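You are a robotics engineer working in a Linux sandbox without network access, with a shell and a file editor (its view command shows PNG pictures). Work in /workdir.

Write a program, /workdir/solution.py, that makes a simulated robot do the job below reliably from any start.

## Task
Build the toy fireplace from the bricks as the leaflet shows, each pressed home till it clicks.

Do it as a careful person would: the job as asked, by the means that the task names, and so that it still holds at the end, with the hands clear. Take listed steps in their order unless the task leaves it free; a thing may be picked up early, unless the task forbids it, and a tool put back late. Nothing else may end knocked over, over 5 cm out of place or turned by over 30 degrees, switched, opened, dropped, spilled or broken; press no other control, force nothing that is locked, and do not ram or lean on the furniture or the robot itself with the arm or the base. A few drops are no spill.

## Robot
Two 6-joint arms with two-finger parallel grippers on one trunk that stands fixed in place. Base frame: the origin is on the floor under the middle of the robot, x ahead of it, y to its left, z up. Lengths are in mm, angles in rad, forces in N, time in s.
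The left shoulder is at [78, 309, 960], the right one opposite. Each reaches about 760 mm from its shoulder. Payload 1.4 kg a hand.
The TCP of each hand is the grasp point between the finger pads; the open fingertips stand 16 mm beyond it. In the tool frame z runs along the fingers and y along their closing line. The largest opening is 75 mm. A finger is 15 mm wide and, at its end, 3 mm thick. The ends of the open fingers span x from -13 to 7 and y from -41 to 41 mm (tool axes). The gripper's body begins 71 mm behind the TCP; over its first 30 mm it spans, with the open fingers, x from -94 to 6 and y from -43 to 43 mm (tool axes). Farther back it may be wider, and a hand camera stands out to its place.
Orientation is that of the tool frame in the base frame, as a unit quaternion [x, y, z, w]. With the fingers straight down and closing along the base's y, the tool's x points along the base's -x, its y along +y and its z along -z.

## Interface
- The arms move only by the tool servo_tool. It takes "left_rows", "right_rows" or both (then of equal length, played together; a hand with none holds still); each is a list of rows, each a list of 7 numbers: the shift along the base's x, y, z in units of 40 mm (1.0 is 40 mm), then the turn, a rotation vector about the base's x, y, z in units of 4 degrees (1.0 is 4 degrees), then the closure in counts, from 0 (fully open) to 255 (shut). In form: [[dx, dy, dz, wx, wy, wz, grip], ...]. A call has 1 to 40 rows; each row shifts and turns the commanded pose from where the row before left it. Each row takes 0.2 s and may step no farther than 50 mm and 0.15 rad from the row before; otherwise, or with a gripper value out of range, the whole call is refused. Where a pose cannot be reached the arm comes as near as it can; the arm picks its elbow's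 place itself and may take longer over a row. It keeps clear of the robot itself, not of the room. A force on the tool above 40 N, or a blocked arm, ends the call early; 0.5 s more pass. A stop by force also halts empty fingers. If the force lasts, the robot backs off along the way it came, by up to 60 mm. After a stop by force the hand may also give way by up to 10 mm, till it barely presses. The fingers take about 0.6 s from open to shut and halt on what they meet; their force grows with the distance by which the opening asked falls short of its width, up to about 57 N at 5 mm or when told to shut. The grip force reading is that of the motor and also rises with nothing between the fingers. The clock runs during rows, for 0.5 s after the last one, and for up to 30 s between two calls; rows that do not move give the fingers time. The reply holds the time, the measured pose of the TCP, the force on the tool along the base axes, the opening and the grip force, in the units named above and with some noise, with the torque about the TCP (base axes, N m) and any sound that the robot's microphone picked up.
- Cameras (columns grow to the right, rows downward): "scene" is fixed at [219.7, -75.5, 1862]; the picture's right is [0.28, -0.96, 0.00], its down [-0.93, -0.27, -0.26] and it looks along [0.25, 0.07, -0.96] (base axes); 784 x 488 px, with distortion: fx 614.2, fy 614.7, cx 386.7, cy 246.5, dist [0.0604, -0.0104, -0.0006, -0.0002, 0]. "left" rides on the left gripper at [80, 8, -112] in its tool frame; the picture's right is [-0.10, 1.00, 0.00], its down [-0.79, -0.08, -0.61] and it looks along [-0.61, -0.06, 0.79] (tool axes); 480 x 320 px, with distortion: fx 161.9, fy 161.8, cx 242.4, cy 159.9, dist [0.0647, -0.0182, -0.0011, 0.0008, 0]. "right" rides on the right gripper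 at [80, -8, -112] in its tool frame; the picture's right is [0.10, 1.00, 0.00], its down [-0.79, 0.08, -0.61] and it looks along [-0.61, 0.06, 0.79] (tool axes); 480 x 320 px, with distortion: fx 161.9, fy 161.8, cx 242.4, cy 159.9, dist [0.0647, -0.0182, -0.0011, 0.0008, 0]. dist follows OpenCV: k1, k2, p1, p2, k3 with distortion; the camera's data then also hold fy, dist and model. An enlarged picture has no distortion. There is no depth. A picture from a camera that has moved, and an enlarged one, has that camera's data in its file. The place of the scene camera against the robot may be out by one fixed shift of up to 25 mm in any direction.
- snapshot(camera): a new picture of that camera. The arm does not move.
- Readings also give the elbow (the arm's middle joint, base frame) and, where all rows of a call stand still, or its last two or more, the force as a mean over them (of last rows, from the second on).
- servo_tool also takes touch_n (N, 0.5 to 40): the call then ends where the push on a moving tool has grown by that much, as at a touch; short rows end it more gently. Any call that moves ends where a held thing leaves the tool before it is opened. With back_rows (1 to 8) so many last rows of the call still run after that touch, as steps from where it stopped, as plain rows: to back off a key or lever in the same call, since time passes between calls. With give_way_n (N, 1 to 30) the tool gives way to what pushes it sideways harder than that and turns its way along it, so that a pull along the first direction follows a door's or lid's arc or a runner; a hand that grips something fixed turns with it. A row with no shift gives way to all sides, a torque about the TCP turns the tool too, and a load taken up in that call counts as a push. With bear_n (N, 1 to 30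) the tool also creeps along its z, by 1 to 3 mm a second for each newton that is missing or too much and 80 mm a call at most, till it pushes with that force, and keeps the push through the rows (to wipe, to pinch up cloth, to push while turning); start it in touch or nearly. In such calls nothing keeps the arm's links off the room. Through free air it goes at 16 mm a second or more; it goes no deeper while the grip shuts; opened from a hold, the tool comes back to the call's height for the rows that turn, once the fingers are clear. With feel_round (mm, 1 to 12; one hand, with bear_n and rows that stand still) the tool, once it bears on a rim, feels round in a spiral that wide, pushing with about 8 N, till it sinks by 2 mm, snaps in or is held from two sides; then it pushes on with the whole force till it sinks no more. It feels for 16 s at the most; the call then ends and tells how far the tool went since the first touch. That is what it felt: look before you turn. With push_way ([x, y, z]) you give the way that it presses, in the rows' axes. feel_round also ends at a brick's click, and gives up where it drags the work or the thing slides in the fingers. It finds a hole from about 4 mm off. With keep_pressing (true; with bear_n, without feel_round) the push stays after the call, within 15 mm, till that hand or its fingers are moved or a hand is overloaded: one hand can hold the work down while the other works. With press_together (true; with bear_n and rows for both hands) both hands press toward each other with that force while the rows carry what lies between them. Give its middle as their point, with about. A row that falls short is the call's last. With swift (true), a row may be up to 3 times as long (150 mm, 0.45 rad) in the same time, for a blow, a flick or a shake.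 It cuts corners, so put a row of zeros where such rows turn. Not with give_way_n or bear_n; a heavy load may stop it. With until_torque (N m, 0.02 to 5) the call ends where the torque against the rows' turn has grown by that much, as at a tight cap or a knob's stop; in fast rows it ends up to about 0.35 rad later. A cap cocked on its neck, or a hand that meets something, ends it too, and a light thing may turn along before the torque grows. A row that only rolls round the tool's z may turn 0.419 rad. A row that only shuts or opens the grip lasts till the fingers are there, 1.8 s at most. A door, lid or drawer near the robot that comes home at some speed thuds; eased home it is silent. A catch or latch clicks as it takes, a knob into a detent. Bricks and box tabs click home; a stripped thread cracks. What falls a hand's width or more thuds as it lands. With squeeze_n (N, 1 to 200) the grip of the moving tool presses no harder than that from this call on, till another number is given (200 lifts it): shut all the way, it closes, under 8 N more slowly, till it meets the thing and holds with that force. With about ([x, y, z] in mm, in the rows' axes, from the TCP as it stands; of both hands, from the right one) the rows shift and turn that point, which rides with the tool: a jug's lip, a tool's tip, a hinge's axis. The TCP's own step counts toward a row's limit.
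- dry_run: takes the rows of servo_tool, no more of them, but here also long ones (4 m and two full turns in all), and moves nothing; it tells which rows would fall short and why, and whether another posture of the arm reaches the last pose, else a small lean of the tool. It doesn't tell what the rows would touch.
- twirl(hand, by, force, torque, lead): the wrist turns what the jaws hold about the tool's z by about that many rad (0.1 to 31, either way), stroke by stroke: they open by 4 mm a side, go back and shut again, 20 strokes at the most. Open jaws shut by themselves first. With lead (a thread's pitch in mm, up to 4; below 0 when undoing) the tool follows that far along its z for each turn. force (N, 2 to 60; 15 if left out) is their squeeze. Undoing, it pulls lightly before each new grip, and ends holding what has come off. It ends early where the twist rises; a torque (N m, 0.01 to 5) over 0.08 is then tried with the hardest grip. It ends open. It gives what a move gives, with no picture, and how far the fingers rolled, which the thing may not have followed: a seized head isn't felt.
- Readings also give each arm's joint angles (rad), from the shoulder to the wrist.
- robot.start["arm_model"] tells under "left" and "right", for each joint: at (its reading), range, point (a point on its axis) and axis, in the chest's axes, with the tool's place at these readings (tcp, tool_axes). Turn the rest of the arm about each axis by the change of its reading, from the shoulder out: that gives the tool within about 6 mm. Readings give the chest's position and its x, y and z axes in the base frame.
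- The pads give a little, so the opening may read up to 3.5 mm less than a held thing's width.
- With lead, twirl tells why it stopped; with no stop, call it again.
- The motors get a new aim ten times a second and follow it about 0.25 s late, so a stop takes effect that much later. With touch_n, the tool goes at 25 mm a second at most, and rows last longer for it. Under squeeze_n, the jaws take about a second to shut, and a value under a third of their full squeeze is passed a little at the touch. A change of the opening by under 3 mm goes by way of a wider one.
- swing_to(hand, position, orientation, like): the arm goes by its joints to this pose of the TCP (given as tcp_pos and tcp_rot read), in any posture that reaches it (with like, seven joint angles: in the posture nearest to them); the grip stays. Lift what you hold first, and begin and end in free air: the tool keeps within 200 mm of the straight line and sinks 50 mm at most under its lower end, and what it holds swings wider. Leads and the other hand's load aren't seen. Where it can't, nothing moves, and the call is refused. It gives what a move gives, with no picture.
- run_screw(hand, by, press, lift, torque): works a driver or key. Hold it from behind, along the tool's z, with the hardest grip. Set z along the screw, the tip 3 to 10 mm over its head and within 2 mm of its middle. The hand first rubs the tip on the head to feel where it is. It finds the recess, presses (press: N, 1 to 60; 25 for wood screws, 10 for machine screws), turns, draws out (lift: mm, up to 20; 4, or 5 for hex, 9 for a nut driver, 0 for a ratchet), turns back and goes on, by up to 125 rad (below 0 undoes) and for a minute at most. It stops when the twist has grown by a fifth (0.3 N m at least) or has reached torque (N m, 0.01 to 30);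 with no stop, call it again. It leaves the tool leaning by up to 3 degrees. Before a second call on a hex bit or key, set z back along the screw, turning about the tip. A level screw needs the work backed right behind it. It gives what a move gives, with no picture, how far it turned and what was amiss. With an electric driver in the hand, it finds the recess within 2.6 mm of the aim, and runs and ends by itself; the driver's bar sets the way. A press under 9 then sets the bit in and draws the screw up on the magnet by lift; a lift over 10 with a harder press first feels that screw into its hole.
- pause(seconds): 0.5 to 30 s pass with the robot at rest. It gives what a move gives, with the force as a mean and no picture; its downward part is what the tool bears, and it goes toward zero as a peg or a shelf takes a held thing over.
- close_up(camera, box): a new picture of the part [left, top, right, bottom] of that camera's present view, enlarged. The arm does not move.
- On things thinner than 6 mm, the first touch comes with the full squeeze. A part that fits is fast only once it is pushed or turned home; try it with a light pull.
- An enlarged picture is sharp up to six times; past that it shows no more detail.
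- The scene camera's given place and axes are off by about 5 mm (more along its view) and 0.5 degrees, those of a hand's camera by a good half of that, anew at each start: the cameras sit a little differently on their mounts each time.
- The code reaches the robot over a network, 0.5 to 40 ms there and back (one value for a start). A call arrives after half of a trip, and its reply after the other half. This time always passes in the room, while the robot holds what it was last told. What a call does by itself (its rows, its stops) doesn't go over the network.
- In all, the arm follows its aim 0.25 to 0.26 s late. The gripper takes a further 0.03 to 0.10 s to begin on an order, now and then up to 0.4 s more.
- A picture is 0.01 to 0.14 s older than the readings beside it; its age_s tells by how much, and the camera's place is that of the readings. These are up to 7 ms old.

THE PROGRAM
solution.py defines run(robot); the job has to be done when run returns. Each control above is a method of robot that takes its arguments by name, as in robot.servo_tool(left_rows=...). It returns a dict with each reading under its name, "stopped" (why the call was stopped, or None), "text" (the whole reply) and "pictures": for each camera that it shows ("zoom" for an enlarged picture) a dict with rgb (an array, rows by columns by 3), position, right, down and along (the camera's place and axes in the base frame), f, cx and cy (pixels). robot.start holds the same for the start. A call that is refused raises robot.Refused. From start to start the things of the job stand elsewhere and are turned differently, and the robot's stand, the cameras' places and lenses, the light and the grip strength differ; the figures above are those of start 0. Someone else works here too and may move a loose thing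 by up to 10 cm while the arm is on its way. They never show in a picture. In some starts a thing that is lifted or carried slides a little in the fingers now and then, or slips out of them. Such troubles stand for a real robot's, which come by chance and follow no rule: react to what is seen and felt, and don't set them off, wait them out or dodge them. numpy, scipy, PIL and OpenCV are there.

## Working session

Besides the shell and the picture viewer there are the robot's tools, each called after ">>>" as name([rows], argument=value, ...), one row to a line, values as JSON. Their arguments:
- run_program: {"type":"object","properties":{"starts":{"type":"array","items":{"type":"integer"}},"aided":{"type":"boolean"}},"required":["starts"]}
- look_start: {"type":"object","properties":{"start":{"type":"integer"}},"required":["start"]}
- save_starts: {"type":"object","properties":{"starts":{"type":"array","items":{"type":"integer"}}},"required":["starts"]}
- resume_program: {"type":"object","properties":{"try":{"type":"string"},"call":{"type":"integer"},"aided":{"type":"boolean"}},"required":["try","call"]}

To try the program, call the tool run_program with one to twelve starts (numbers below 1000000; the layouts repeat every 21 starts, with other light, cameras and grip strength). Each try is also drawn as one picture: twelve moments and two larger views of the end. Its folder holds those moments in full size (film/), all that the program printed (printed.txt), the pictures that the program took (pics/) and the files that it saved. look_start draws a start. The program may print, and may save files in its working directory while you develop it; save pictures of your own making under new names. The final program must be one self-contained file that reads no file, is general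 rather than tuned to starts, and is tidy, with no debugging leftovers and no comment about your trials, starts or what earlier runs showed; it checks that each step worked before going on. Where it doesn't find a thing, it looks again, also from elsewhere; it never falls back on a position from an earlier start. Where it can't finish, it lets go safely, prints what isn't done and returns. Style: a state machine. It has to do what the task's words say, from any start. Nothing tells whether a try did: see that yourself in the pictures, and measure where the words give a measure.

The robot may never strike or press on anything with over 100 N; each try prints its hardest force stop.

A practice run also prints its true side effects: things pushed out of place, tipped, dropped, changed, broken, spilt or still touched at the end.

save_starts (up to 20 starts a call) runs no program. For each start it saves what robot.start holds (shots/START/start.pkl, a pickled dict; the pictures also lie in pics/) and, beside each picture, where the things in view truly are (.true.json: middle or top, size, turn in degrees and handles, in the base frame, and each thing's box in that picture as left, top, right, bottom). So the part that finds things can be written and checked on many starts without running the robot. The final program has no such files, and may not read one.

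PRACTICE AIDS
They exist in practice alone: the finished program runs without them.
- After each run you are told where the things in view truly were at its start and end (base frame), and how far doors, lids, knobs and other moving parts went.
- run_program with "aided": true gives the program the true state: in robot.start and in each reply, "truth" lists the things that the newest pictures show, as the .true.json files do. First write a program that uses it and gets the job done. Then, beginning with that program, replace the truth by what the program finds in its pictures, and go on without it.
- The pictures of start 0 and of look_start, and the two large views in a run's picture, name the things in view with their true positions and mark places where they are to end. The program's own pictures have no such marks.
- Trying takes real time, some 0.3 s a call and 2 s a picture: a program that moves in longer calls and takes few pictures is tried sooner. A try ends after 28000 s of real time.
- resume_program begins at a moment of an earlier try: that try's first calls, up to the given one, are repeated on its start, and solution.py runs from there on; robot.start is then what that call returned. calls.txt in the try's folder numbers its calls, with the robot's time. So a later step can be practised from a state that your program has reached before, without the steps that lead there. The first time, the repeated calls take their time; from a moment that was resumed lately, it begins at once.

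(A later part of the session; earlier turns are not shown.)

```bash
cd /workdir && cat src/g_builder.py | sed -n 1,420p
```

```text
# ---------------------------------------------------------------- the state machine

State = enum.Enum("State", "FIND_PLATE CALIBRATE SURVEY CHOOSE SEARCH RAKE DRAG PICK SET_DOWN CARRY SEAT "
                           "CHECK PRESS RETAKE MEND INSPECT RECOVER WITHDRAW DONE")

LOOKING = 46.0
LIGHT_PUSH = 4.0
SUNK, ASTRAY = 2.0, 2.5
STEADY = np.array([0.7, 0.7, 0.7, 0.01, 0.01, 0.01])
PATIENCE = 14


def bell(x, width):
    return np.exp(-0.5 * (x / width) ** 2)


def plumb(touches):
    """Corrects the last gauged offset along the line of sight, where the camera judges worst.

    At each touch (the camera's place, the offset, the load), the piece stood either on top of the studs or,
    lined up with them, lower down.
    """
    eye, off, _ = touches[-1]
    distances = norm(off - eye) + np.linspace(-4, 4, 81)
    odds = -2 * np.log1p((distances - norm(off - eye)) ** 2)
    for age, (place, seen, pushed) in enumerate(touches[::-1]):
        spots = place + distances[:, None] * unit(seen - place)
        aside, height = norm(spots[:, :2]), spots[:, 2]
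        on_top = bell(height - STUD_HEIGHT, np.where(height > STUD_HEIGHT, 0.8, 0.25))
        lined_up = bell(aside, 0.25) * bell(height - np.clip(height, 0, SUNK if pushed else LEAD_IN), 0.3)
        odds += 0.6 ** age * np.log(on_top + 12 * lined_up + 0.04)
    return eye + distances[odds.argmax()] * unit(off - eye)


class Builder:
    """Each state is the method of the same name; it does its step, checks it, and names the next state."""

    def __init__(self, robot):
        self.sounds = []
        self.arms = [Arm(robot, side, self.sounds) for side in ("right", "left")]
        self.dice = np.random.default_rng(0)
        self.out = set(self.arms)
        self.site = self.base = self.move = None
        self.setbacks, self.plate_lost, self.finished = 0, True, False
        self.latched_before, self.mended = 0, set()

    @property
    def latched(self):
        """How many bricks hold: each clicks as it goes home and pops as it comes loose."""
        return self.sounds.count("click") - self.sounds.count("pop")

    @property
    def clicked(self):
        return self.latched > self.latched_before

    def run(self):
        state = State.FIND_PLATE
        while state is not State.DONE:
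            try:
                state = getattr(self, state.name.lower())()
            except Exception as trouble:
                print(f"{state.name}: {trouble}")
                self.setbacks += 1
                state = State.RECOVER if self.setbacks <= PATIENCE else State.WITHDRAW

    # ------------------------------------------------------------ moving about

    def in_turn(self):
        """The arms, first the one that is at work."""
        return sorted(self.arms, key=lambda arm: arm not in self.out)

    def travel(self, arm, end):
        """Takes an arm to a pose, high enough to clear all things. The other arm makes room first."""
        for other in self.out - {arm}:
            self.park(other)
        self.out.add(arm)
        self.cruise(arm, end)

    def load(self, arm):
        """The move, if this arm holds its piece."""
        return self.move if self.move and self.move.arm is arm and self.move.holding else None

    def park(self, arm):
        self.cruise(arm, shift(230, arm.outward * 450, arm.chain.shoulder[1]) @ turn(z=0.6 * arm.outward) @ FINGERS_DOWN)
        self.out.discard(arm)

    def cruise(self, arm, end):
        if self.site is None:
            return arm.follow(arm.swing(end, min(arm.tool[2, 3], end[2, 3])))
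        load = self.load(arm)
        points, level, options = self.site.obstacles(load and load.piece), self.site.table.level, []

        def berth(tool):
            gap = clearance(tool, (arm.width, arm.opening), points, level)
            return min(gap, load.piece.shape.hull.gap(carry(inv(tool @ load.held), points)).min()) if load else gap

        wanted = min(berth(arm.tool) - 1, berth(end) - 1, 15)
        for height in level + np.array([65, 90, 120, 150, 180, 220, 270]):
            way = arm.swing(end, height)
            options.append((min(map(berth, way)), way))
            if options[-1][0] >= wanted:
                break
        return arm.follow(max(options, key=lambda option: option[0])[1])

    def lookouts(self, arm):
        for out, side, rise, tilt in ((420, -160, 90, 24), (420, 160, 90, 24), (230, 160, 75, 8), (230, -160, 75, 8)):
            x, y = arm.chain.foot + (out, side * arm.outward)
            yield shift(x, y, arm.chain.shoulder[1] + rise) @ turn(y=-tilt * DEG) @ FINGERS_DOWN

    def vantage(self, arm, place, roll=0.0, heights=(100, 200)):
        """A pose from which the arm's camera sees the place past the fingers; None if it reaches none."""
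        facing = turn(z=np.arctan2(*(place[:2] - arm.chain.foot)[::-1]))
        points = self.site.obstacles() if self.site else np.zeros((0, 3))
        for lean, tilt, across, height in self.dice.uniform((-0.2, -0.1, -0.5, heights[0]),
                                                            (0.2, 0.6, 0.5, heights[1]), (600, 4)):
            tool = facing @ turn(x=lean, y=-tilt) @ turn(z=roll) @ FINGERS_DOWN
            camera = tool @ arm.mount
            ray = camera[:3, :3] @ (across, -0.45, 1)
            tool[:3, 3] = place - camera[:3, 3] + ray * (height + camera[2, 3]) / ray[2]
            if (250 < tool[0, 3] < max(place[0] + 30, 350) and norm(ray[:2]) < -1.1 * ray[2] and arm.room(tool) > 0.1
                    and clearance(tool, (WIDEST,), points, place[2]) > 18):
                return tool
        return None

    def stand_over(self, place, heights):
        """Brings a camera, the nearer one if it can, to where it sees the place well."""
        for arm in sorted(self.arms, key=lambda arm: norm(place[:2] - arm.chain.foot) - 80 * (arm in self.out)):
            tool = self.vantage(arm, place, self.dice.uniform(-0.8, 0.8), heights)
            if tool is not None:
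                self.travel(arm, tool)
                return arm
        return None

    def let_go(self, rise):
        """Opens the fingers and lifts the hand. Where studs stop the fingertips, it rises a little first."""
        move, arm = self.move, self.move.arm
        for extra in (0, 0.5, 3, 6):
            arm.grip(min(move.release + extra, WIDEST), free=False)
            move.holding = False
            if arm.width > move.release - 2:
                return arm.lift(rise)
            arm.lift(3)
        raise Trouble("the fingers do not open")

    # ------------------------------------------------------------ looking

    def screens(self, arm):
        load = self.load(arm)
        return arm.screens() + ([load.piece.shape.hull.moved(inv(arm.eye) @ load.held)] if load else [])

    def spot_plate(self, arm):
        """The base plate's pose, wherever the arm's camera now sees it; else None."""
        picture = arm.enlarge(np.r_[0, 0, arm.view.size])
        stats = cv2.connectedComponentsWithStats(green_mask(picture.rgb))[2][1:]
        for x, y, w, h, area in stats[np.argsort(-stats[:, cv2.CC_STAT_AREA])[:2]]:
            if area > 100 and self.site:
                place = on_level(picture, arm.camera, (x + w / 2, y + h / 2), self.site.table.level)
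                near = arm.look_at(place, 1.7 * BASE.radius)
                base = find_model(near, arm.camera, self.screens(arm), parts_of(self.site.built), place)
                if base is not None:
                    return levelled(base)
            elif area > 300:
                near = arm.look(picture.rays(list(itertools.product((x - 8, x + w + 8), (y - 8, y + h + 8)))))
                seen = find_base(near, arm.camera, arm.screens())
                if seen is not None:
                    return levelled(arm.camera @ seen)
        return None

    def scan(self, arm):
        """Looks over the table from where the arm is: strikes off bricks that are gone and enters new ones."""
        site, camera, (w, h) = self.site, arm.camera, arm.view.size
        pictures = [arm.enlarge((left, 0, left + 0.53 * w, 0.53 * h)) for left in (0, 0.47 * w)]
        patches = site.table.add(pictures, camera, arm.screens(), arm.table_colour, site.things())
        site.loose = [piece for piece in site.loose if not site.table.lacks(piece, camera)]
        for middle, radius in patches:
            ray = middle - camera[:3, 3]
            in_view = arm.view.shows(arm.view.project(carry(inv(camera), middle + radius * COMPASS)), 14).all()
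            if in_view and norm(ray[:2]) < -1.3 * ray[2] and radius < 90:
                picture = arm.look_at(middle, radius + 32)
                known = [shape.hull.moved(inv(camera) @ place) for shape, place in site.things()]
                for piece in identify(picture, camera, arm.screens() + known, arm.table_colour, middle, radius + 25):
                    site.enter(piece)
            site.doubt(middle)

    def look_at_model(self, arm):
        """Corrects the base plate's pose from a picture of all of it."""
        parts, view = parts_of(self.site.built), inv(arm.camera)
        picture = arm.look(carry(view @ self.base, skin_of(parts) * (1.2, 1.3, 1)))
        fit = fit_model(picture, parts, view @ self.base, self.screens(arm), 13, turns=3, count=3)
        self.plate_lost = fit.quality < 0.68
        if self.plate_lost:
            raise Trouble("the base plate is not where it was")
        self.note_base(arm.camera @ fit.T)
        return fit

    def note_base(self, base):
        self.base, self.site.plate.place = base, levelled(base, self.site.table.level)

    def sight(self, span):
        """Takes a close look at the piece of the move, which lies loose, and corrects its pose."""
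        move, arm, shape = self.move, self.move.arm, self.move.piece.shape
        if shape is BASE:
            fit = self.look_at_model(arm)
        else:
            picture, view = arm.look_at(carry(move.start, shape.middle), shape.radius + span + 5), inv(arm.camera)
            walls = [kind.hull.moved(view @ place) for kind, place in self.site.model()[1:]]
            fit = fit_parts(picture, alone(shape), view @ move.start, arm.screens() + walls, span,
                            (5, 5, 2 + span / 3, 0.01, 0.01, 0.1), (7, 6, 5, 4) if span > 5 else (5, 4),
                            np.arange(-2, 3) * min(span / shape.radius / 4, 0.15), count=2)
            if fit.quality < 0.66 and span < 20:
                return self.sight(20)
            if fit.quality < 0.6:
                self.site.lose(move.piece)
                raise Trouble(f"the {shape.name} is not where it was")
        move.piece.place = move.start = levelled(arm.camera @ fit.T)

    def gauge(self, span=3.0, again=True):
        """Measures the piece under the hand against its goal; gives its offset (base plate's axes)."""
        move, arm, parts = self.move, self.move.arm, parts_of(self.site.built)
        shape, seen = move.piece.shape, inv(arm.eye) @ move.held
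        ring = COMPASS * (shape.radius + 14 + span)
        foot = carry(inv(arm.camera) @ self.base, move.target[:3, 3] * (1, 1, 0) + ring)
        picture = arm.look(np.vstack([carry(seen, shape.middle + ring), foot]))
        model = fit_model(picture, parts, inv(arm.camera) @ self.base, arm.screens() + [shape.hull.moved(seen)],
                          span, turns=1, count=2)
        if model.quality < 0.7 and again:
            self.look_at_model(arm)
            return self.gauge(again=False)
        walls = [solid.moved(model.T @ place) for kind, place in parts for solid in kind.solids
                 if place[2, 3] + kind.height > move.target[2, 3] + 1]
        if move.holding:
            piece = self.fit_in_hand(picture, walls)
        else:
            piece = best_of(fit_parts(picture, alone(shape), seen, arm.screens() + walls, reach, spread, count=2)
                            for reach, spread in ((0, STEADY), (5, 4 * STEADY)))
        if len(piece.outline) < 40:
            piece.T, piece.quality = seen, 1
        if min(piece.quality, model.quality) < 0.55:
            raise Trouble(f"the {shape.name} is not seen at its place")
        self.note_base(arm.camera @ model.T)
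        move.held = arm.eye @ piece.T
        return (inv(model.T) @ piece.T - move.target)[:3, 3]

    def check_grip(self):
        move, width = self.move, self.move.arm.width
        if abs(width + 1.2 - move.grasp.width) > 3:
            raise Trouble(f"the fingers stand {width:.0f} mm apart, which does not fit the {move.piece.shape.name}")

    def fit_in_hand(self, picture, walls=()):
        """Fits the held piece. If it is not plainly where it was, it has slid or turned between the pads."""
        move, arm = self.move, self.move.arm
        closing = np.abs(move.held[1, :3]).argmax()
        axes = tuple(np.delete(np.arange(3), closing)) + (3 + closing,)
        seek = functools.partial(fit_parts, picture, alone(move.piece.shape), inv(arm.eye) @ move.held,
                                 arm.screens() + list(walls))
        fit = seek(0, STEADY)
        for enough, span, turns, count in ((0.8, 5, (0,), 2), (0.7, 14, np.arange(-6, 7) * 5 * DEG, 4)):
            if fit.quality < enough:
                slid = seek(span, 4 * STEADY, turns=turns, axes=axes, count=count)
                fit = slid if slid.quality > fit.quality + 0.08 else fit
        return fit

    def look_in_hand(self):
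        """Measures how the piece sits in the fingers. Tells if it was made out."""
        move, arm, shape = self.move, self.move.arm, self.move.piece.shape
        self.check_grip()
        fit = self.fit_in_hand(arm.look_at(carry(arm.tool @ move.held, shape.middle), shape.radius + 12))
        if fit.quality > 0.6:
            move.held = arm.eye @ fit.T
        return fit.quality > 0.6

    # ------------------------------------------------------------ handling

    def reach_for_piece(self):
        """Brings the open hand down to its grasp of the move's piece, looking at it on the way."""
        move, arm = self.move, self.move.arm
        arm.opening = move.opening
        self.travel(arm, shift(z=HOVER) @ move.start @ move.grasp.tool)
        self.sight(9)
        above = move.piece.shape.height + STUD_HEIGHT + 4 - carry(move.grasp.tool, UP * TIP)[2]
        leeway = np.array([1.6, min(1.6, (move.opening - move.grasp.width) / 3), 1 + move.piece.shape.height / 40])
        for rise, slack in ((above, (1.5, 1.2, 3)), (0, 1)):
            for attempt in range(5):
                arm.follow([shift(z=rise) @ move.start @ move.grasp.tool], pace=8)
                self.sight(3)
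                miss = (inv(shift(z=rise) @ move.start @ move.grasp.tool) @ arm.tool)[:3, 3]
                if (np.abs(miss) < leeway * slack * (1 + attempt / 5)).all():
                    break
        move.held = inv(arm.tool) @ move.start
        if norm(miss) > 4:
            raise Trouble(f"the fingers do not get down beside the {move.piece.shape.name}")

    def take_hold(self, rise):
        """Shuts the fingers, which brings the piece to the middle between them, and lifts it."""
        move, arm = self.move, self.move.arm
        arm.grip(0, free=False)
        self.check_grip()
        move.held = shift(y=-carry(move.held, move.piece.shape.middle)[1]) @ move.held
        move.holding, move.placed = True, False
        arm.lift(rise)
        self.check_grip()

    def over_goal(self, offset):
        """The hand's pose that brings the piece to its goal, but for an offset (base plate's axes)."""
        return self.base @ shift(*offset) @ self.move.target @ inv(self.move.held)

    def line_up(self, offset, tolerance):
        for attempt in range(3):
            self.move.arm.follow([self.over_goal(offset)], pace=6)
            miss = self.gauge() - offset
            if miss[2] > (3.5 if attempt else 6):
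                raise Trouble(f"something is under the {self.move.piece.shape.name}")
            if norm(miss[:2]) < tolerance and miss[2] < 3.5:
                break

    def bear(self, offsets, forces, yaws=0.0, points=0.0):
        """Puts forces on the piece, one after the other; each at an offset from its goal, a yaw, and a point on it."""
        move, arm, reads, each = self.move, self.move.arm, [], np.zeros_like(forces)
        for offset, force, yaw, point in zip(each + offsets, forces, each[:, 0] + yaws, each + points):
            stand = arm.reading_for(self.over_goal(offset) @ move.held @ turn(z=yaw) @ inv(move.held))
            reads.append(arm.leaning(stand, self.base[:3, :3] @ force, carry(move.held, point)))
        arm.play(reads, rest=2, free=False)

    def feel(self, touches, pushed=False):
        """Gauges a piece that stands on the model, which may have slid along with it."""
        move, arm = self.move, self.move.arm
        adrift = (arm.tool @ move.held - self.base @ move.target)[:2, 3]
        self.base = shift(*adrift / 2) @ self.base
        seen = self.gauge(min(8, 3 + norm(adrift) / 2))
        if not move.holding:
            return seen
        eye = (inv(self.base) @ arm.camera)[:3, 3] - carry(move.target, move.piece.shape.middle)
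        touches[len(touches) - pushed:] = [(eye, seen, pushed)]
        off = plumb(touches)
        move.held = pose((inv(arm.tool) @ self.base)[:3, :3] @ (off - seen)) @ move.held
        return off

    def nudge(self, aside, pushed):
        """Wriggles the piece sideways, so that it drops onto the studs. After a push the arm first unloads."""
        shares = np.array([0, 0, 0.3, 0.6, 0.8, 1, 1, 1, 1, 0.5, 0])
        loads = np.r_[[0.0 if pushed else 1.0] * 2, np.ones(9)]
        yaws = np.r_[0, 0, 0.5, -1, 1, -1, 1, -1, 0.9, -0.7, 0.2] * (0.5 / self.move.piece.shape.radius + 0.4 * DEG)
        self.bear(UP * STUD_HEIGHT, LIGHT_PUSH * (np.outer(shares, aside) - np.outer(loads, UP)), yaws)

    def push_home(self, rocking):
        most = min(12 + 3 * self.move.piece.shape.sockets, 29)
        ramp = np.linspace(LIGHT_PUSH, most, 6)
        circle = np.arange(14.0 if rocking else 2)
        forces = np.r_[ramp, 0 * circle + most, ramp[-2::-2]]
        points = np.zeros((len(forces), 3))
        points[6:-3, :2] = rocking * np.c_[np.cos(circle), np.sin(circle)] * np.minimum(3 + circle, 10)[:, None]
        self.bear(0 * UP, -forces[:, None] * UP, points=points)

    def work_in(self, press):
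        """Works the piece, which hangs just over its place, onto its studs. Tells if it went on."""
        move = self.move
        off = (inv(self.base) @ move.arm.tool @ move.held - move.target)[:3, 3]
        stand = UP * STUD_HEIGHT if move.holding else np.r_[off[:2], min(off[2], STUD_HEIGHT)]
        self.bear(stand + np.outer((0.5, -1, -1, -0.5, 0), UP), np.outer((0, 0, 0, -0.5, -1), LIGHT_PUSH * UP))
        touches, bias, pushed = [], np.zeros(3), False
        off = self.feel(touches)
        for leeway in (0.55, 0.55, 0.9, 1.2, ASTRAY):
            if off[2] > SUNK and (pushed or off[2] > LEAD_IN + 0.4 or norm(off[:2]) > 0.5):
                self.nudge(bias - 0.32 * unit(off * (1, 1, 0)), pushed)
                bias -= 0.09 * np.clip(off * (2, 2, 0), -1, 1)
                off = self.feel(touches)
            pushed = norm(off[:2]) < max(leeway, 1.2 * (off[2] < LEAD_IN + 0.4), ASTRAY * (off[2] < SUNK))
            for rocking in (False, True) if pushed and press else ():
                if not self.clicked and (off[2] < SUNK or not rocking):
                    self.push_home(rocking)
                    off = 0 * UP if self.clicked else self.feel(touches, pushed=True)
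            went_on = self.clicked or (pushed and norm(off[:2]) < 1.5 and off[2] < (SUNK if press else STUD_HEIGHT + 0.5))
            if went_on or norm(off[:2]) > 6 or not SUNK < off[2] < STUD_HEIGHT + 1.5:
                break
        self.bear(off, np.zeros((1, 3)))
        return went_on

    # ------------------------------------------------------------ choosing the next state

    def tick_off(self):
        self.site.loose.remove(self.move.piece)
        self.site.built.append(self.move.goal)
        self.setbacks = 0
        for arm in self.arms:
            arm.missed.clear()
        return State.CHOOSE

    def remedy(self):
        """What to do about a piece that was let go in its place but is not known to be home."""
        move = self.move
        if move.chances:
            move.chances -= 1
            return State.RETAKE if move.chances == 3 and not self.clicked else State.PRESS
        if self.clicked:
            return self.tick_off()
        move.piece.place = self.base @ move.target
        self.site.lose(move.piece)
        return State.CHOOSE

    def resume(self):
        """Where to go on after a setback."""
        move = self.move
        if move and move.holding:
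            if move.goal and move.piece.failures % 3 and move.arm.room(self.over_goal(UP * HOVER)) > 0:
                return State.CARRY
            move.goal, move.target = None, self.site.resting_place(move)
            return State.SET_DOWN
        return self.remedy() if move and move.placed else State.CHOOSE

    # ------------------------------------------------------------ the states

    def find_plate(self):
        for arm in self.in_turn():
            arm.opening = 0 if self.load(arm) else LOOKING
            for tool in self.lookouts(arm):
                self.travel(arm, tool)
                base = self.spot_plate(arm)
                if base is not None and self.site:
```

```bash
cd /workdir && cat src/g_builder.py | sed -n 420,700p
```

```text
                if base is not None and self.site:
                    self.note_base(base)
                    self.plate_lost = False
                    return self.resume()
                if base is not None:
                    self.base = base
                    return State.CALIBRATE
        raise Trouble("the base plate is nowhere to be seen")

    def calibrate(self):
        """Learns the errors of each arm's readings by looking at the base plate from several sides."""
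        sights = []
        for arm in self.in_turn():
            arm.opening, eyes, colours = LOOKING, [], []
            for roll in np.linspace(-1.5, 1.5, 6):
                tool = self.vantage(arm, self.base[:3, 3], roll)
                if tool is None:
                    continue
                self.travel(arm, tool)
                picture = arm.look_at(self.base[:3, 3], 135)
                seen = find_base(picture, arm.camera, arm.screens())
                if seen is not None:
                    sights.append((arm, arm.read, nearest_twin(seen, inv(arm.camera) @ self.base, BASE.period)))
                    colours.append(colour_round(picture, seen))
                if len(eyes) < 3:
                    eye = find_fingers(arm.look(carry(inv(arm.mount), [(6, 0, 8)])), arm.mount, arm.width)
                    eyes += [] if eye is None else [to_twist(inv(arm.mount) @ eye)]
            if not eyes or len(colours) < 3:
                raise Trouble(f"the {arm.side} camera saw too little to be calibrated")
            arm.eye, arm.table_colour = arm.mount @ from_twist(np.median(eyes, 0)), np.median(colours, 0)
        self.base, misfits = fit_errors(sights, self.base)
        if np.sum(misfits > 6) > 1:
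            raise Trouble("the sights of the base plate do not agree")
        self.site, self.plate_lost = Site(self.arms, self.base), False
        return State.SURVEY

    def survey(self):
        for arm in self.in_turn():
            for tool in self.lookouts(arm):
                self.travel(arm, tool)
                self.scan(arm)
        self.site.table.outline(self.site.plate.place)
        return State.CHOOSE

    def search(self):
        """Takes a closer look where something was lost or not made out; if nothing is left, at the whole table."""
        site = self.site
        for piece in [piece for piece in site.loose if site.spare(piece.shape) > 0]:
            site.lose(piece)
        while site.doubts and site.missing():
            arm = self.stand_over(site.doubts.pop(), (130, 190))
            if arm:
                doubts = list(site.doubts)
                self.scan(arm)
                site.doubts = [place for place in site.doubts if any(place is old for old in doubts)]
        if not site.missing():
            return State.CHOOSE
        self.setbacks += 4
        if self.setbacks > PATIENCE:
            raise Trouble("not found: " + ", ".join(kind.name for kind in site.missing()))
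        return State.SURVEY

    def choose(self):
        site, self.move, self.latched_before = self.site, None, self.latched
        if self.latched >= len(site.built):
            self.mended.clear()
        elif set(site.topmost()) - self.mended:
            return State.MEND
        if len(site.built) == len(GOALS):
            return State.INSPECT
        if site.missing():
            return State.SEARCH
        self.move = site.next_move()
        self.base = site.plate.place
        self.setbacks += 0.25
        if self.move is None or self.setbacks > PATIENCE:
            raise Trouble("no way is found to go on")
        return State.DRAG if self.move.piece is site.plate else State.PICK if self.move.grasp.width else State.RAKE

    def pick(self):
        self.reach_for_piece()
        self.take_hold(HOVER)
        return State.CARRY if self.move.goal else State.SET_DOWN

    def set_down(self):
        move, arm = self.move, self.move.arm
        self.travel(arm, shift(z=HOVER) @ move.target @ inv(move.held))
        self.look_in_hand()
        arm.follow([shift(z=-0.5) @ move.target @ inv(move.held)], pace=8, free=False)
        move.piece.place = move.start = move.target
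        self.let_go(HOVER)
        self.sight(6)
        return State.CHOOSE

    def drag(self):
        """Slides the base plate by two of its studs."""
        move, arm = self.move, self.move.arm
        self.reach_for_piece()
        stand = levelled(move.start, move.start[2, 3] + (move.grasp.tool - inv(move.held))[2, 3])
        way = [between(stand, levelled(move.target, stand[2, 3]), t) @ inv(move.held) for t in np.linspace(0, 1, 34)]
        arm.stroke(way[:1])
        arm.grip(move.grasp.width - 3.5, free=False)
        arm.stroke(way)
        self.note_base(levelled(arm.tool @ move.held))
        self.let_go(HOVER)
        self.look_at_model(arm)
        return State.CHOOSE

    def rake(self):
        """Draws a piece that is too far off to be grasped nearer with the closed fingertips."""
        move, arm = self.move, self.move.arm
        pull = (move.target - move.start)[:3, 3]
        arm.opening = 0
        self.travel(arm, shift(z=20) @ move.start @ move.grasp.tool)
        self.sight(9)
        arm.follow([shift(z=5) @ move.start @ move.grasp.tool], pace=8)
        self.sight(3)
        stands = [shift(*pull * t) @ move.start @ move.grasp.tool for t in np.linspace(0, 1, int(norm(pull) / 4))]
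        arm.stroke(stands[:1] * 3 + stands)
        move.piece.place = move.start = shift(*pull) @ move.start
        arm.follow([shift(z=HOVER) @ stands[-1]], pace=15)
        self.sight(12)
        return State.CHOOSE

    def carry(self):
        """Brings the piece to just over its place."""
        move, arm, built = self.move, self.move.arm, frozenset(self.site.built)
        sidestep = berth_of(move.goal, built)[0]
        self.travel(arm, self.over_goal(sidestep + UP * headroom(move.goal, built)))
        if not self.look_in_hand() or not fits_in(move, built):
            move.goal = None
            raise Trouble(f"the {move.piece.shape.name} does not sit right in the fingers")
        self.look_at_model(arm)
        above = self.over_goal(sidestep + UP * headroom(move.goal, built))
        if norm((above - arm.tool)[:2, 3]) > 1.5:
            arm.follow([above], pace=6)
        self.line_up(sidestep + UP * (STUD_HEIGHT + 6), 3)
        return State.SEAT

    def seat(self):
        """Works the piece onto its studs. It is pressed home in the hand where the fingers have room for that."""
        move, built, level = self.move, frozenset(self.site.built), self.base[2, 3]
        for _ in range(4):
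            self.line_up(berth_of(move.goal, built)[0] / 4 + UP * (STUD_HEIGHT + 2.5), 1.4)
            move.placed = True
            if self.work_in(press=move.piece.shape is not HEARTH):
                self.let_go(headroom(move.goal, built) + 10)
                return State.CHECK
            move.arm.lift(5)
            if self.gauge()[2] < STUD_HEIGHT and self.base[2, 3] > level + 1.5:
                raise Trouble(f"the {move.piece.shape.name} clings to the studs")
            move.placed = False
        raise Trouble(f"the {move.piece.shape.name} does not go onto its studs")

    def check(self):
        """Looks at the piece with the hand off it: it has to lie flush in its place and to have clicked."""
        move = self.move
        move.held = inv(move.arm.tool) @ self.base @ shift(z=0 if self.clicked else 2) @ move.target
        off = self.gauge(5)
        move.cocked = (inv(self.base) @ move.arm.tool @ move.held)[2, :2]
        if norm(off) < 6 if self.clicked else norm(off) < 2.5 and not move.chances:
            return self.tick_off()
        return self.remedy()

    def press(self):
        """Pushes a piece that stands in its place home with the fingertips on its studs."""
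        move = self.move
        move.arm, grasp = self.site.pressing(move)
        move.presses.append(grasp)
        arm, rise = move.arm, headroom(move.goal, self.site.built)
        arm.opening, place = grasp.width, self.base @ shift(z=2) @ move.target
        self.travel(arm, shift(z=rise) @ place @ grasp.tool)
        for height in (7, 2, 2):
            move.held = inv(arm.tool) @ place
            self.gauge(5)
            place = levelled(arm.tool @ move.held)
            if norm((shift(z=height) @ place @ grasp.tool - arm.tool)[:3, 3]) > 1.6:
                arm.follow([shift(z=height) @ place @ grasp.tool], pace=6)
        move.held = inv(shift(z=-2) @ arm.tool) @ place
        self.work_in(press=True)
        arm.lift(rise)
        return State.CHECK

    def retake(self):
        """Takes a piece that does not go home off its place, to set it anew."""
        move, built = self.move, self.site.built
        arm = move.arm = move.carrier
        tool, points = shift(z=LEAD_IN) @ move.target @ move.grasp.tool, skin_of(parts_of(built))
        wider = [move.release + extra for extra in (15, 10, 5)]
        arm.opening = first_of(width for width in wider if clearance(tool, (width,), points, 0) > 2) or move.release
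        self.travel(arm, self.base @ shift(z=headroom(move.goal, built) + move.piece.shape.height) @ tool)
        for rise in (move.piece.shape.height + 2, 0):
            self.look_at_model(arm)
            arm.follow([self.base @ shift(z=rise) @ tool], pace=8)
        move.held = inv(move.grasp.tool)
        self.take_hold(headroom(move.goal, built))
        return State.CARRY

    def mend(self):
        """A brick has popped loose: the topmost bricks are pressed again, one by one, till it clicks."""
        site = self.site
        goal = [goal for goal in site.topmost() if goal not in self.mended][-1]
        piece = Piece(goal.shape, site.plate.place @ goal.place)
        self.mended.add(goal)
        site.built.remove(goal)
        site.loose.append(piece)
        self.move = Move(self.in_turn()[0], piece, None, piece.place, 0, goal.place, 0, goal)
        self.move.placed, self.move.chances = True, 0
        return State.PRESS

    def inspect(self):
        """Looks the model over till each brick that shows has been seen in its place."""
        if self.latched < len(GOALS):
            return State.WITHDRAW
        seen, amiss = set(), set()
        for look in range(5):
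            arm = self.stand_over(self.base[:3, 3] + UP * SHELF / 2, (90, 160))
            if arm is None:
                raise Trouble("no camera gets to see the model")
            fit = self.look_at_model(arm)
            for index, goal in enumerate(self.site.built, 1):
                support = fit.support[fit.outline.owner == index]
                if len(support) > 30:
                    (seen if support.mean() > 0.45 else amiss).add(goal)
            if look and not amiss - seen:
                self.finished = True
                return State.WITHDRAW
        print("Not seen in place: " + ", ".join(goal.shape.name for goal in amiss - seen))
        return State.WITHDRAW

    def recover(self):
        """Gets the hand clear after a step that failed."""
        move = self.move
        if move:
            arm = move.arm
            move.piece.failures += 1
            arm.missed.append(arm.tool)
            arm.grip(arm.opening, free=False)
            if move.holding and arm.width < 5:
                move.holding, move.piece.place = False, arm.tool @ move.held
                move.placed = bool(move.goal) and norm((move.piece.place - self.base @ move.target)[:2, 3]) < 10
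                if not move.placed:
                    self.site.lose(move.piece)
            if move.holding and not move.placed:
                arm.lift(HOVER)
            else:
                self.let_go(HOVER)
        return State.FIND_PLATE if self.plate_lost else self.resume()

    def withdraw(self):
        """Puts down what is held, takes the hands out of the way, and tells what is not done."""
        move, steps = self.move, [functools.partial(self.park, arm) for arm in self.out]
        if move:
            steps.insert(0, functools.partial(self.let_go, HOVER))
        if move and move.holding and not move.placed:
            move.target = self.site.resting_place(move)
            steps.insert(0, self.set_down)
        for step in steps:
            try:
                step()
            except Exception as trouble:
                print(f"WITHDRAW: {trouble}")
        built = self.site.built if self.site else []
        left = [goal.shape.name for goal in GOALS if goal not in built]
        left += ["the click of a brick that is in place"] * (len(built) - self.latched)
        print("The fireplace is built." if self.finished else "Not done: " + (", ".join(left) or "the last check"))
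        return State.DONE


def run(robot):
    Builder(robot).run()
```

```bash
cd /workdir && cat src/a_base.py src/b_shapes.py; cat exp/cfg.py; cat exp/dbg.py; cat exp/rec.py
```

```text
"""Builds the toy fireplace of the leaflet on the green base plate."""
import copy
import enum
import functools
import itertools
import re

import cv2
import numpy as np
from scipy.sparse.csgraph import connected_components
from scipy.spatial import ConvexHull, cKDTree
from scipy.spatial.transform import Rotation

# ---------------------------------------------------------------- poses (4 x 4, mm)

UP = np.array([0.0, 0.0, 1.0])
COMPASS = np.array([(1.0, 0, 0), (-1, 0, 0), (0, 1, 0), (0, -1, 0)])
DEG = np.pi / 180


def pose(place=(0, 0, 0), axes=np.eye(3)):
    T = np.eye(4)
    T[:3, :3], T[:3, 3] = axes, place
    return T


def shift(x=0.0, y=0.0, z=0.0):
    return pose((x, y, z))


def turn(x=0.0, y=0.0, z=0.0):
    return pose(axes=cv2.Rodrigues(np.array([x, y, z], float))[0])


def inv(T):
    return pose(-T[:3, :3].T @ T[:3, 3], T[:3, :3].T)


def carry(T, points):
    return np.asarray(points, float) @ T[:3, :3].T + T[:3, 3]


def from_twist(v):
    return shift(*v[:3]) @ turn(*v[3:])


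def to_twist(T):
    return np.r_[T[:3, 3], Rotation.from_matrix(T[:3, :3]).as_rotvec()]


def between(a, b, t):
    spin = to_twist(b @ inv(a))[3:]
    return pose(a[:3, 3] + (b - a)[:3, 3] * t, (turn(*(spin * t)) @ a)[:3, :3])


def yaw_of(T):
    return np.arctan2(T[1, 0] - T[0, 1], T[0, 0] + T[1, 1])


def lean_of(T):
    return np.arccos(np.clip(T[2, 2], -1, 1))


def wrap(angle, period=2 * np.pi):
    return (angle + period / 2) % period - period / 2


def levelled(T, z=None):
    return shift(T[0, 3], T[1, 3], T[2, 3] if z is None else z) @ turn(z=yaw_of(T))


def nearest_twin(T, like, period):
    """Of the poses that a brick's symmetry makes look alike, the one nearest to the given one."""
    return T @ turn(z=period * round(yaw_of(inv(T) @ like) / period))


def norm(v):
    return np.linalg.norm(v, axis=-1)


def unit(v):
    return v / np.maximum(norm(v), 1e-9)[..., None]


def dot(a, b):
    return (a * b).sum(-1)


def first_of(options):
    return next(filter(None, options), None)


FINGERS_DOWN = turn(y=np.pi)


# ---------------------------------------------------------------- kinematics

class Chain:
    """The six joints of one arm: a turret, three parallel hinges and a two-joint wrist."""

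    def __init__(self, model, chest):
        used = [i for i, axis in enumerate(model["axis"]) if norm(np.array(axis)) > 0.5]
        self.at = np.array(model["at"])[used]
        self.limits = np.array(model["range"])[used]
        self.points = carry(chest, np.array(model["point"])[used])
        self.axes = unit(np.array(model["axis"])[used] @ chest[:3, :3].T)
        self.tool = chest @ pose(model["tcp"], Rotation.from_matrix(np.array(model["tool_axes"]).T).as_matrix())
        p, a = self.points, self.axes
        self.foot = p[0, :2]
        self.wrist = carry(inv(self.tool), p[4] + a[4] * dot(p[5] - p[4], a[4]))
        self.shoulder = np.array([norm(p[1, :2] - self.foot), p[1, 2]])
        self.upper, self.fore = norm(p[2] - p[1]), norm(p[3] - p[2])
        self.drop = norm(np.cross(p[3] - p[4], a[4]))
        out = unit(np.r_[p[3, :2] - self.foot, 0])
        side = np.cross(UP, out)
        self.signs = np.sign(dot(a, np.array([UP, side, side, side, out, self.tool[:3, 2]])))
        self.zero = self.at - self.signs * self._angles(self.tool[None])[0][0]

    def _angles(self, T):
        wrist = T[:, :3, :3] @ self.wrist + T[:, :3, 3]
        flat = wrist[:, :2] - self.foot
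        out = np.c_[unit(flat), np.zeros(len(T))]
        side = np.cross(UP, out)
        z = T[:, :3, 2]
        pitch = np.arctan2(-dot(z, out), -z[:, 2])
        fifth = out * np.cos(pitch)[:, None] - UP * np.sin(pitch)[:, None]
        r = norm(flat) + self.drop * np.sin(pitch) - self.shoulder[0]
        h = wrist[:, 2] + self.drop * np.cos(pitch) - self.shoulder[1]
        span = np.hypot(r, h)
        elbow = np.arccos(np.clip((span ** 2 - self.upper ** 2 - self.fore ** 2)
                                  / (2 * self.upper * self.fore), -1, 1))
        lift = np.arctan2(r, h) - np.arctan2(self.fore * np.sin(elbow), self.upper + self.fore * np.cos(elbow))
        roll = np.arctan2(dot(T[:, :3, 1], fifth), -dot(T[:, :3, 0], fifth))
        angles = np.c_[np.arctan2(flat[:, 1], flat[:, 0]), lift, elbow, pitch - lift - elbow,
                       np.arcsin(np.clip(dot(z, side), -1, 1)), roll]
        return angles, self.upper + self.fore - span

    def joints(self, T):
        return self.zero + self.signs * self._angles(T[None])[0][0]

    def room(self, poses, offsets=0, reserve=2):
        """For each tool pose, the least distance of a joint from its end (rad); below 0 it is out of reach."""
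        angles, slack = self._angles(np.reshape(poses, (-1, 4, 4)))
        q = self.zero + self.signs * angles - offsets
        ends = np.minimum(q - self.limits[:, 0], self.limits[:, 1] - q).min(1)
        return np.minimum(ends, (slack - reserve) / 100).reshape(np.shape(poses)[:-2])

    def forward(self, q):
        """The tool's pose, and each joint's point and axis."""
        T, points, axes = np.eye(4), [], []
        for p, a, angle in zip(self.points, self.axes, q - self.at):
            points.append(carry(T, p))
            axes.append(T[:3, :3] @ a)
            T = T @ pose(p) @ turn(*(a * angle)) @ pose(-p)
        return T @ self.tool, np.array(points), np.array(axes)


# ---------------------------------------------------------------- the bricks and the leaflet

PITCH, BRICK, PLATE = 16.0, 19.2, 6.4
STUD_RADIUS, STUD_BORE, STUD_HEIGHT = 4.65, 2.9, 4.25
SEAM = 0.2


def prism(profile, half_width):
    return np.array([(x, y, z) for y in (-half_width, half_width) for x, z in profile], float)


def line_samples(a, b, spacing=1.2):
    count = max(2, int(norm(b - a) / spacing))
    along = (np.arange(count)[:, None] + 0.5) / count
    return np.c_[a + along * (b - a), np.tile(unit(b - a), (count, 1))]


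def ring_samples(centre, radius, count):
    a = (np.arange(count) + 0.5) * 2 * np.pi / count
    return np.c_[centre + radius * np.c_[np.cos(a), np.sin(a), 0 * a], -np.sin(a), np.cos(a), 0 * a]


class Solid:
    """A convex body."""

    def __init__(self, corners, planes=None):
        self.corners = np.asarray(corners, float)
        self.planes = np.unique(ConvexHull(corners).equations.round(6), axis=0) if planes is None else planes

    def moved(self, T):
        return Solid(carry(T, self.corners), self.planes @ inv(T))

    def gap(self, points):
        return (points @ self.planes[:, :3].T + self.planes[:, 3]).max(-1)

    def hides(self, points, margin):
        """Which of the points it hides from an eye at the origin, when grown by the margin."""
        rate = points @ self.planes[:, :3].T
        rate[np.abs(rate) < 1e-9] = 1e-9
        t = (margin - self.planes[:, 3]) / rate
        return np.where(rate < 0, t, 0).max(1) < np.minimum(np.where(rate > 0, t, 1).min(1), 1)


class Shape:
    """A kind of brick. Its origin is the middle of its underside; x runs along it, and down a slope."""

    def __init__(self, name, colour, nx, ny, height, form="box", seam=SEAM):
        self.name, self.colour, self.height, self.form = name, np.array(colour), height, form
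        self.half = a, b = np.array([nx, ny]) * PITCH / 2 - seam
        count = {"slope": 1, "round": 24}.get(form, 4 if nx == ny else 2)
        self.period = 2 * np.pi / count
        self.twins = np.array([turn(z=k * self.period) for k in range(count)])
        cells = [((i - (nx - 1) / 2) * PITCH, (j - (ny - 1) / 2) * PITCH, height)
                 for i in range(nx) for j in range(ny)]
        self.sockets = 2 * ny if form == "arch" else nx * ny
        self.studs = np.array([c for c in cells if form != "slope" or c[0] < 0])
        if form == "round":
            edges = [ring_samples((0, 0, z), a, 40) for z in (0, height)]
            self.solids = [Solid(np.vstack(edges)[::2, :3])]
        else:
            profile = [(-a, 0), (a, 0), (a, height), (-a, height)]
            parts = [profile]
            if form == "slope":
                profile = [(-a, 0), (a, 0), (a, PLATE), (-SEAM, height), (-a, height)]
                parts = [profile]
            elif form == "arch":
                leg, crown = a - PITCH + 2 * SEAM, height - PLATE
                profile = [(leg, 0), (a, 0), (a, height), (-a, height), (-a, 0), (-leg, 0)]
                parts = [[(s * leg, 0), (s * a, 0), (s * a, height), (s * leg, height)] for s in (-1, 1)]
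                parts.append([(-a, crown), (a, crown), (a, height), (-a, height)])
            self.solids = [Solid(prism(part, b)) for part in parts]
            c, n = prism(profile, b), len(profile)
            edges = [line_samples(c[i], c[i + n]) for i in range(n)]
            edges += [line_samples(c[i + k], c[(i + 1) % n + k]) for i in range(n - (form == "arch")) for k in (0, n)]
        outline = sum(map(len, edges))
        for stud in self.studs:
            top = stud + UP * STUD_HEIGHT
            edges += [ring_samples(top, STUD_RADIUS, 16), ring_samples(top, STUD_BORE, 16),
                      ring_samples(stud, STUD_RADIUS, 8)]
        self.edges = np.vstack(edges)
        self.edges[:, 2] = np.maximum(self.edges[:, 2], seam)
        self.on_stud = np.arange(len(self.edges)) >= outline
        self.corners = np.vstack([s.corners for s in self.solids])
        self.radius = norm(self.corners[:, :2]).max()
        self.middle = UP * (height + STUD_HEIGHT / 2) / 2
        self.hull = Solid(self.edges[ConvexHull(self.edges[:, :3]).vertices, :3])
        self.skin = self.edges[::2, :3]


def alone(shape):
    return [(shape, np.eye(4))]


# A colour is a tint (red, green, blue) and a brightness, as logarithms against those of the table.
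GREY, IVORY = (0.07, -0.02, -0.05, -0.05), (0.1, -0.02, -0.08, 0.36)
BASE = Shape("green base plate", (-0.3, 0.6, -0.3, -0.8), 10, 6, PLATE)
BLACK = Shape("black 1x4 brick", (0.1, -0.01, -0.09, -1.1), 4, 1, BRICK, seam=0.35)
FLAME = Shape("orange sloped brick", (0.85, 0.07, -0.92, -0.15), 2, 2, BRICK, "slope")
HEARTH = Shape("beige 2x3 plate", (0.26, 0.04, -0.3, 0.09), 3, 2, PLATE)
RED = Shape("red 2x2 brick", (0.92, -0.38, -0.54, -0.48), 2, 2, BRICK)
ARCH = Shape("white arch", IVORY, 6, 2, BRICK, "arch")
WHITE = Shape("white 1x2 brick", IVORY, 2, 1, BRICK)
MANTEL = Shape("brown 2x4 plate", (0.43, -0.03, -0.4, -0.78), 4, 2, PLATE)
HOOD = Shape("grey sloped brick", GREY, 2, 2, BRICK, "slope")
CHIMNEY = Shape("grey 2x2 brick", GREY, 2, 2, BRICK)
CANDLE = Shape("yellow round brick", (0.76, 0.37, -1.13, -0.17), 1, 1, BRICK, "round", seam=0.3)


class Goal:
    """A brick's place on the base plate, by the column and the row (from the back) of its middle."""

    def __init__(self, shape, column, row, height=0.0, yaw=0):
        self.shape = shape
        self.place = shift((column - 4.5) * PITCH, (2.5 - row) * PITCH, PLATE + height) @ turn(z=yaw * DEG)


SHELF = 3 * BRICK + PLATE
LEAFLET = (
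    (Goal(BLACK, 4.5, 0),),
    (Goal(BLACK, 4.5, 0, BRICK),),
    (Goal(FLAME, 4.5, 1.5, yaw=-90),),
    (Goal(HEARTH, 3, 3.5), Goal(HEARTH, 6, 3.5)),
    (Goal(RED, 1.5, 1.5), Goal(RED, 7.5, 1.5)),
    (Goal(RED, 1.5, 1.5, BRICK), Goal(RED, 7.5, 1.5, BRICK)),
    (Goal(ARCH, 4.5, 1.5, 2 * BRICK), Goal(WHITE, 1, 1.5, 2 * BRICK, 90), Goal(WHITE, 8, 1.5, 2 * BRICK, 90)),
    (Goal(MANTEL, 2.5, 1.5, 3 * BRICK), Goal(MANTEL, 6.5, 1.5, 3 * BRICK)),
    (Goal(HOOD, 3.5, 1.5, SHELF, 180), Goal(HOOD, 5.5, 1.5, SHELF)),
    (Goal(CHIMNEY, 4.5, 1.5, SHELF + BRICK), Goal(CANDLE, 1, 2, SHELF), Goal(CANDLE, 8, 2, SHELF)),
)
GOALS = [goal for step in LEAFLET for goal in step]
KINDS = list(dict.fromkeys(goal.shape for goal in GOALS))


def parts_of(built):
    return alone(BASE) + [(goal.shape, goal.place) for goal in built]


def skin_of(parts):
    return np.vstack([np.zeros((0, 3))] + [carry(place, shape.skin) for shape, place in parts])
CFG['limit']=19; CFG['calls']=1200; CFG['setbacks']=9
import traceback,builtins
LOG=open('log.txt','w'); CFG=dict(limit=19,calls=1600)
def say(*a): builtins.print(*a,file=LOG,flush=True)
import sys
def print(*a):
    say('!!',*a)
    if sys.exc_info()[0] not in (None,Trouble): say('!! EXC',traceback.format_exc()[-1200:])
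def f1(v,n=1): return '['+' '.join('%.*f'%(n,x) for x in np.ravel(v))+']'
FITS=[]
_fit_parts=fit_parts
def fit_parts(*a,**k):
    f=_fit_parts(*a,**k); FITS.append(f); return f
def hook(cls,name,after,always=False):
    old=getattr(cls,name)
    def new(self,*a,**k):
        r=None
        try:
            r=old(self,*a,**k); return r
        finally:
            try: after(self,r,*a,**k)
            except Stop: raise
            except Exception: say('hook',traceback.format_exc())
    setattr(cls,name,new)
class Stop(BaseException): pass
def N(): return len(REC.log)
def shot(tag,n):
    if not FITS: return ''
    fs=[f for f in FITS[-n:] if f.outline.picture is FITS[-1].outline.picture]; del FITS[:]
    draw(fs,'%04d_%s'%(N(),tag),1.5); return f1([f.quality for f in fs],2)
def a_state(name):
    def f(b,r):
        m=b.move; del FITS[:]
        say('%d %s -> %s'%(N(),name.upper(),r and r.name))
        if name=='choose' and m: say('=====',len(b.site.built),m.piece.shape.name,m.arm.side,'spin',m.grasp.spin,'tilt',m.grasp.tilt,f1(carry(m.grasp.tool,UP*TIP)),f1(tw(m.start)[[0,1,5]],0),'GOAL' if m.goal else f1(tw(m.target)[[0,1,5]],0))
        if name=='calibrate': say('  base',f1(tw(b.base)))
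        if name in('survey','search') and b.site: say('  loose',len(b.site.loose),'missing',[k.name for k in b.site.missing()],'doubts',[f1(d[:2],0) for d in b.site.doubts])
        if name=='choose' and b.site: SNAP.append((N(),snapshot(b)))
        if name=='check' and r is State.CHOOSE and b.site and len(b.site.built)>=CFG['limit'] and CFG['limit']<19: raise Stop
        if N()>CFG['calls'] or b.setbacks>CFG.get('setbacks',99): raise Stop
    return f
SNAP=[]
def snapshot(b):
    s=b.site
    return dict(arms={a.side:(a.errors,a.eye,a.table_colour,a.opening) for a in b.arms},top=np.packbits(s.table.top),level=s.table.level,plate=s.plate.place,built=[GOALS.index(g) for g in s.built],loose=[(KINDS.index(p.shape),p.place) for p in s.loose])
for s_ in State:
    if s_.name!='DONE': hook(Builder,s_.name.lower(),a_state(s_.name.lower()))
hook(Builder,'sight',lambda b,r,*a,**k: say('   ',N(),'sight',shot('sight',1),f1(tw(inv(b.move.start)@b.move.arm.tool@inv(b.move.grasp.tool))),'z %.1f'%(b.move.start[2,3]-b.site.table.level)))
hook(Builder,'gauge',lambda b,r,*a,**k: say('   ',N(),'gauge',shot('gauge',3),r is not None and f1(r,2),f1(tw(inv(b.base)@b.move.arm.tool@b.move.held@inv(b.move.target))[3:]),'F %.0f'%b.move.arm.force[2],f1(tw(b.base)[[0,1,2]]),'%.1f'%(yaw_of(b.base)/DEG),*(['H',f1(tw(b.move.grasp.tool@b.move.held))] if b.move.holding else [])))
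hook(Builder,'look_at_model',lambda b,r,*a,**k: say('   ',N(),'model',shot('model',1),f1(tw(b.base)[:3]),'%.1f'%(yaw_of(b.base)/DEG)))
hook(Builder,'nudge',lambda b,r,off,p: say('   ',N(),'nudge',f1(off,2),'%.1f'%norm(off)))
hook(Builder,'push_home',lambda b,r,k: say('   ',N(),'rock' if k else 'push',b.latched,['click'] if b.clicked else []))
hook(Builder,'look_in_hand',lambda b,r,*a,**k: say('   ',N(),'hand',shot('hand',1) if FITS else '',f1(tw(b.move.grasp.tool@b.move.held)),'w',b.move.arm.width))
def a_play(a,r,*x,**k):
    e=[l for l in extra(REC.log[-1][2]['text']) if not l.startswith('stops so far')]
    if e and e!=['heard: click']: say('    play',N(),a.side,e)
hook(Arm,'play',a_play)
_identify=identify
def identify(p,cam,sc,col,place,*a,**k):
    r=_identify(p,cam,sc,col,place,*a,**k); say('    ',N(),'id',f1(place[:2],0),*[(x.shape.name,f1(tw(x.place)[[0,1,2,5]])) for x in r]); IDS.append((N(),cam,[(s.corners,s.planes) for s in sc],col,place)); return r
IDS=[]
def run(robot):
    global REC
    REC=Rec(robot); b=Builder(REC); t=time.time()
    try: b.run()
    except Stop: pass
    except Exception: builtins.print(traceback.format_exc()[-900:])
    finally:
        REC.save(); pickle.dump((SNAP,IDS),open('snap.pkl','wb'))
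        builtins.print('built',b.site and len(b.site.built),'latched',b.latched,'finished',b.finished,'calls',N(),'real %.0f'%(time.time()-t))


import pickle, time
class Rec:
    def __init__(s, robot):
        s._r=robot; s.start=robot.start; s.Refused=robot.Refused; s.log=[]
    def __getattr__(s,name):
        def f(**k):
            r=getattr(s._r,name)(**k)
            q=dict(r)
            if q.get('pictures'):
                q['pictures']={c:dict(p,rgb=None) for c,p in q['pictures'].items()}
            s.log.append((name,k,q))
            return r
        return f
    def save(s): pickle.dump((s.start,s.log),open('log.pkl','wb'))
np.set_printoptions(precision=2,suppress=True,linewidth=170)
def tw(T): return to_twist(T)/[1,1,1,DEG,DEG,DEG]
def extra(t): return [l for l in t.split('\n') if l and not l.startswith(('left_','right_','time','chest')) and 'allow a turn' not in l]
def draw(fits,name,k=2):
    pic=fits[0].outline.picture
    im=cv2.resize(pic.rgb[:,:,::-1],None,fx=k,fy=k,interpolation=cv2.INTER_CUBIC)
    for f in fits:
        if not len(f.outline): continue
        _,px,_=f.outline.drawn(f.T)
        for p,v in zip(px,f.support):
            q=((p+.5)*k-.5).round().astype(int)
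            if 0<=q[0]<im.shape[1]-1 and 0<=q[1]<im.shape[0]-1: im[q[1]:q[1]+2,q[0]:q[0]+2]=(255,255,0) if v>.3 else (255,0,255)
    if name: cv2.imwrite(name+'.jpg',im)
    return im
```

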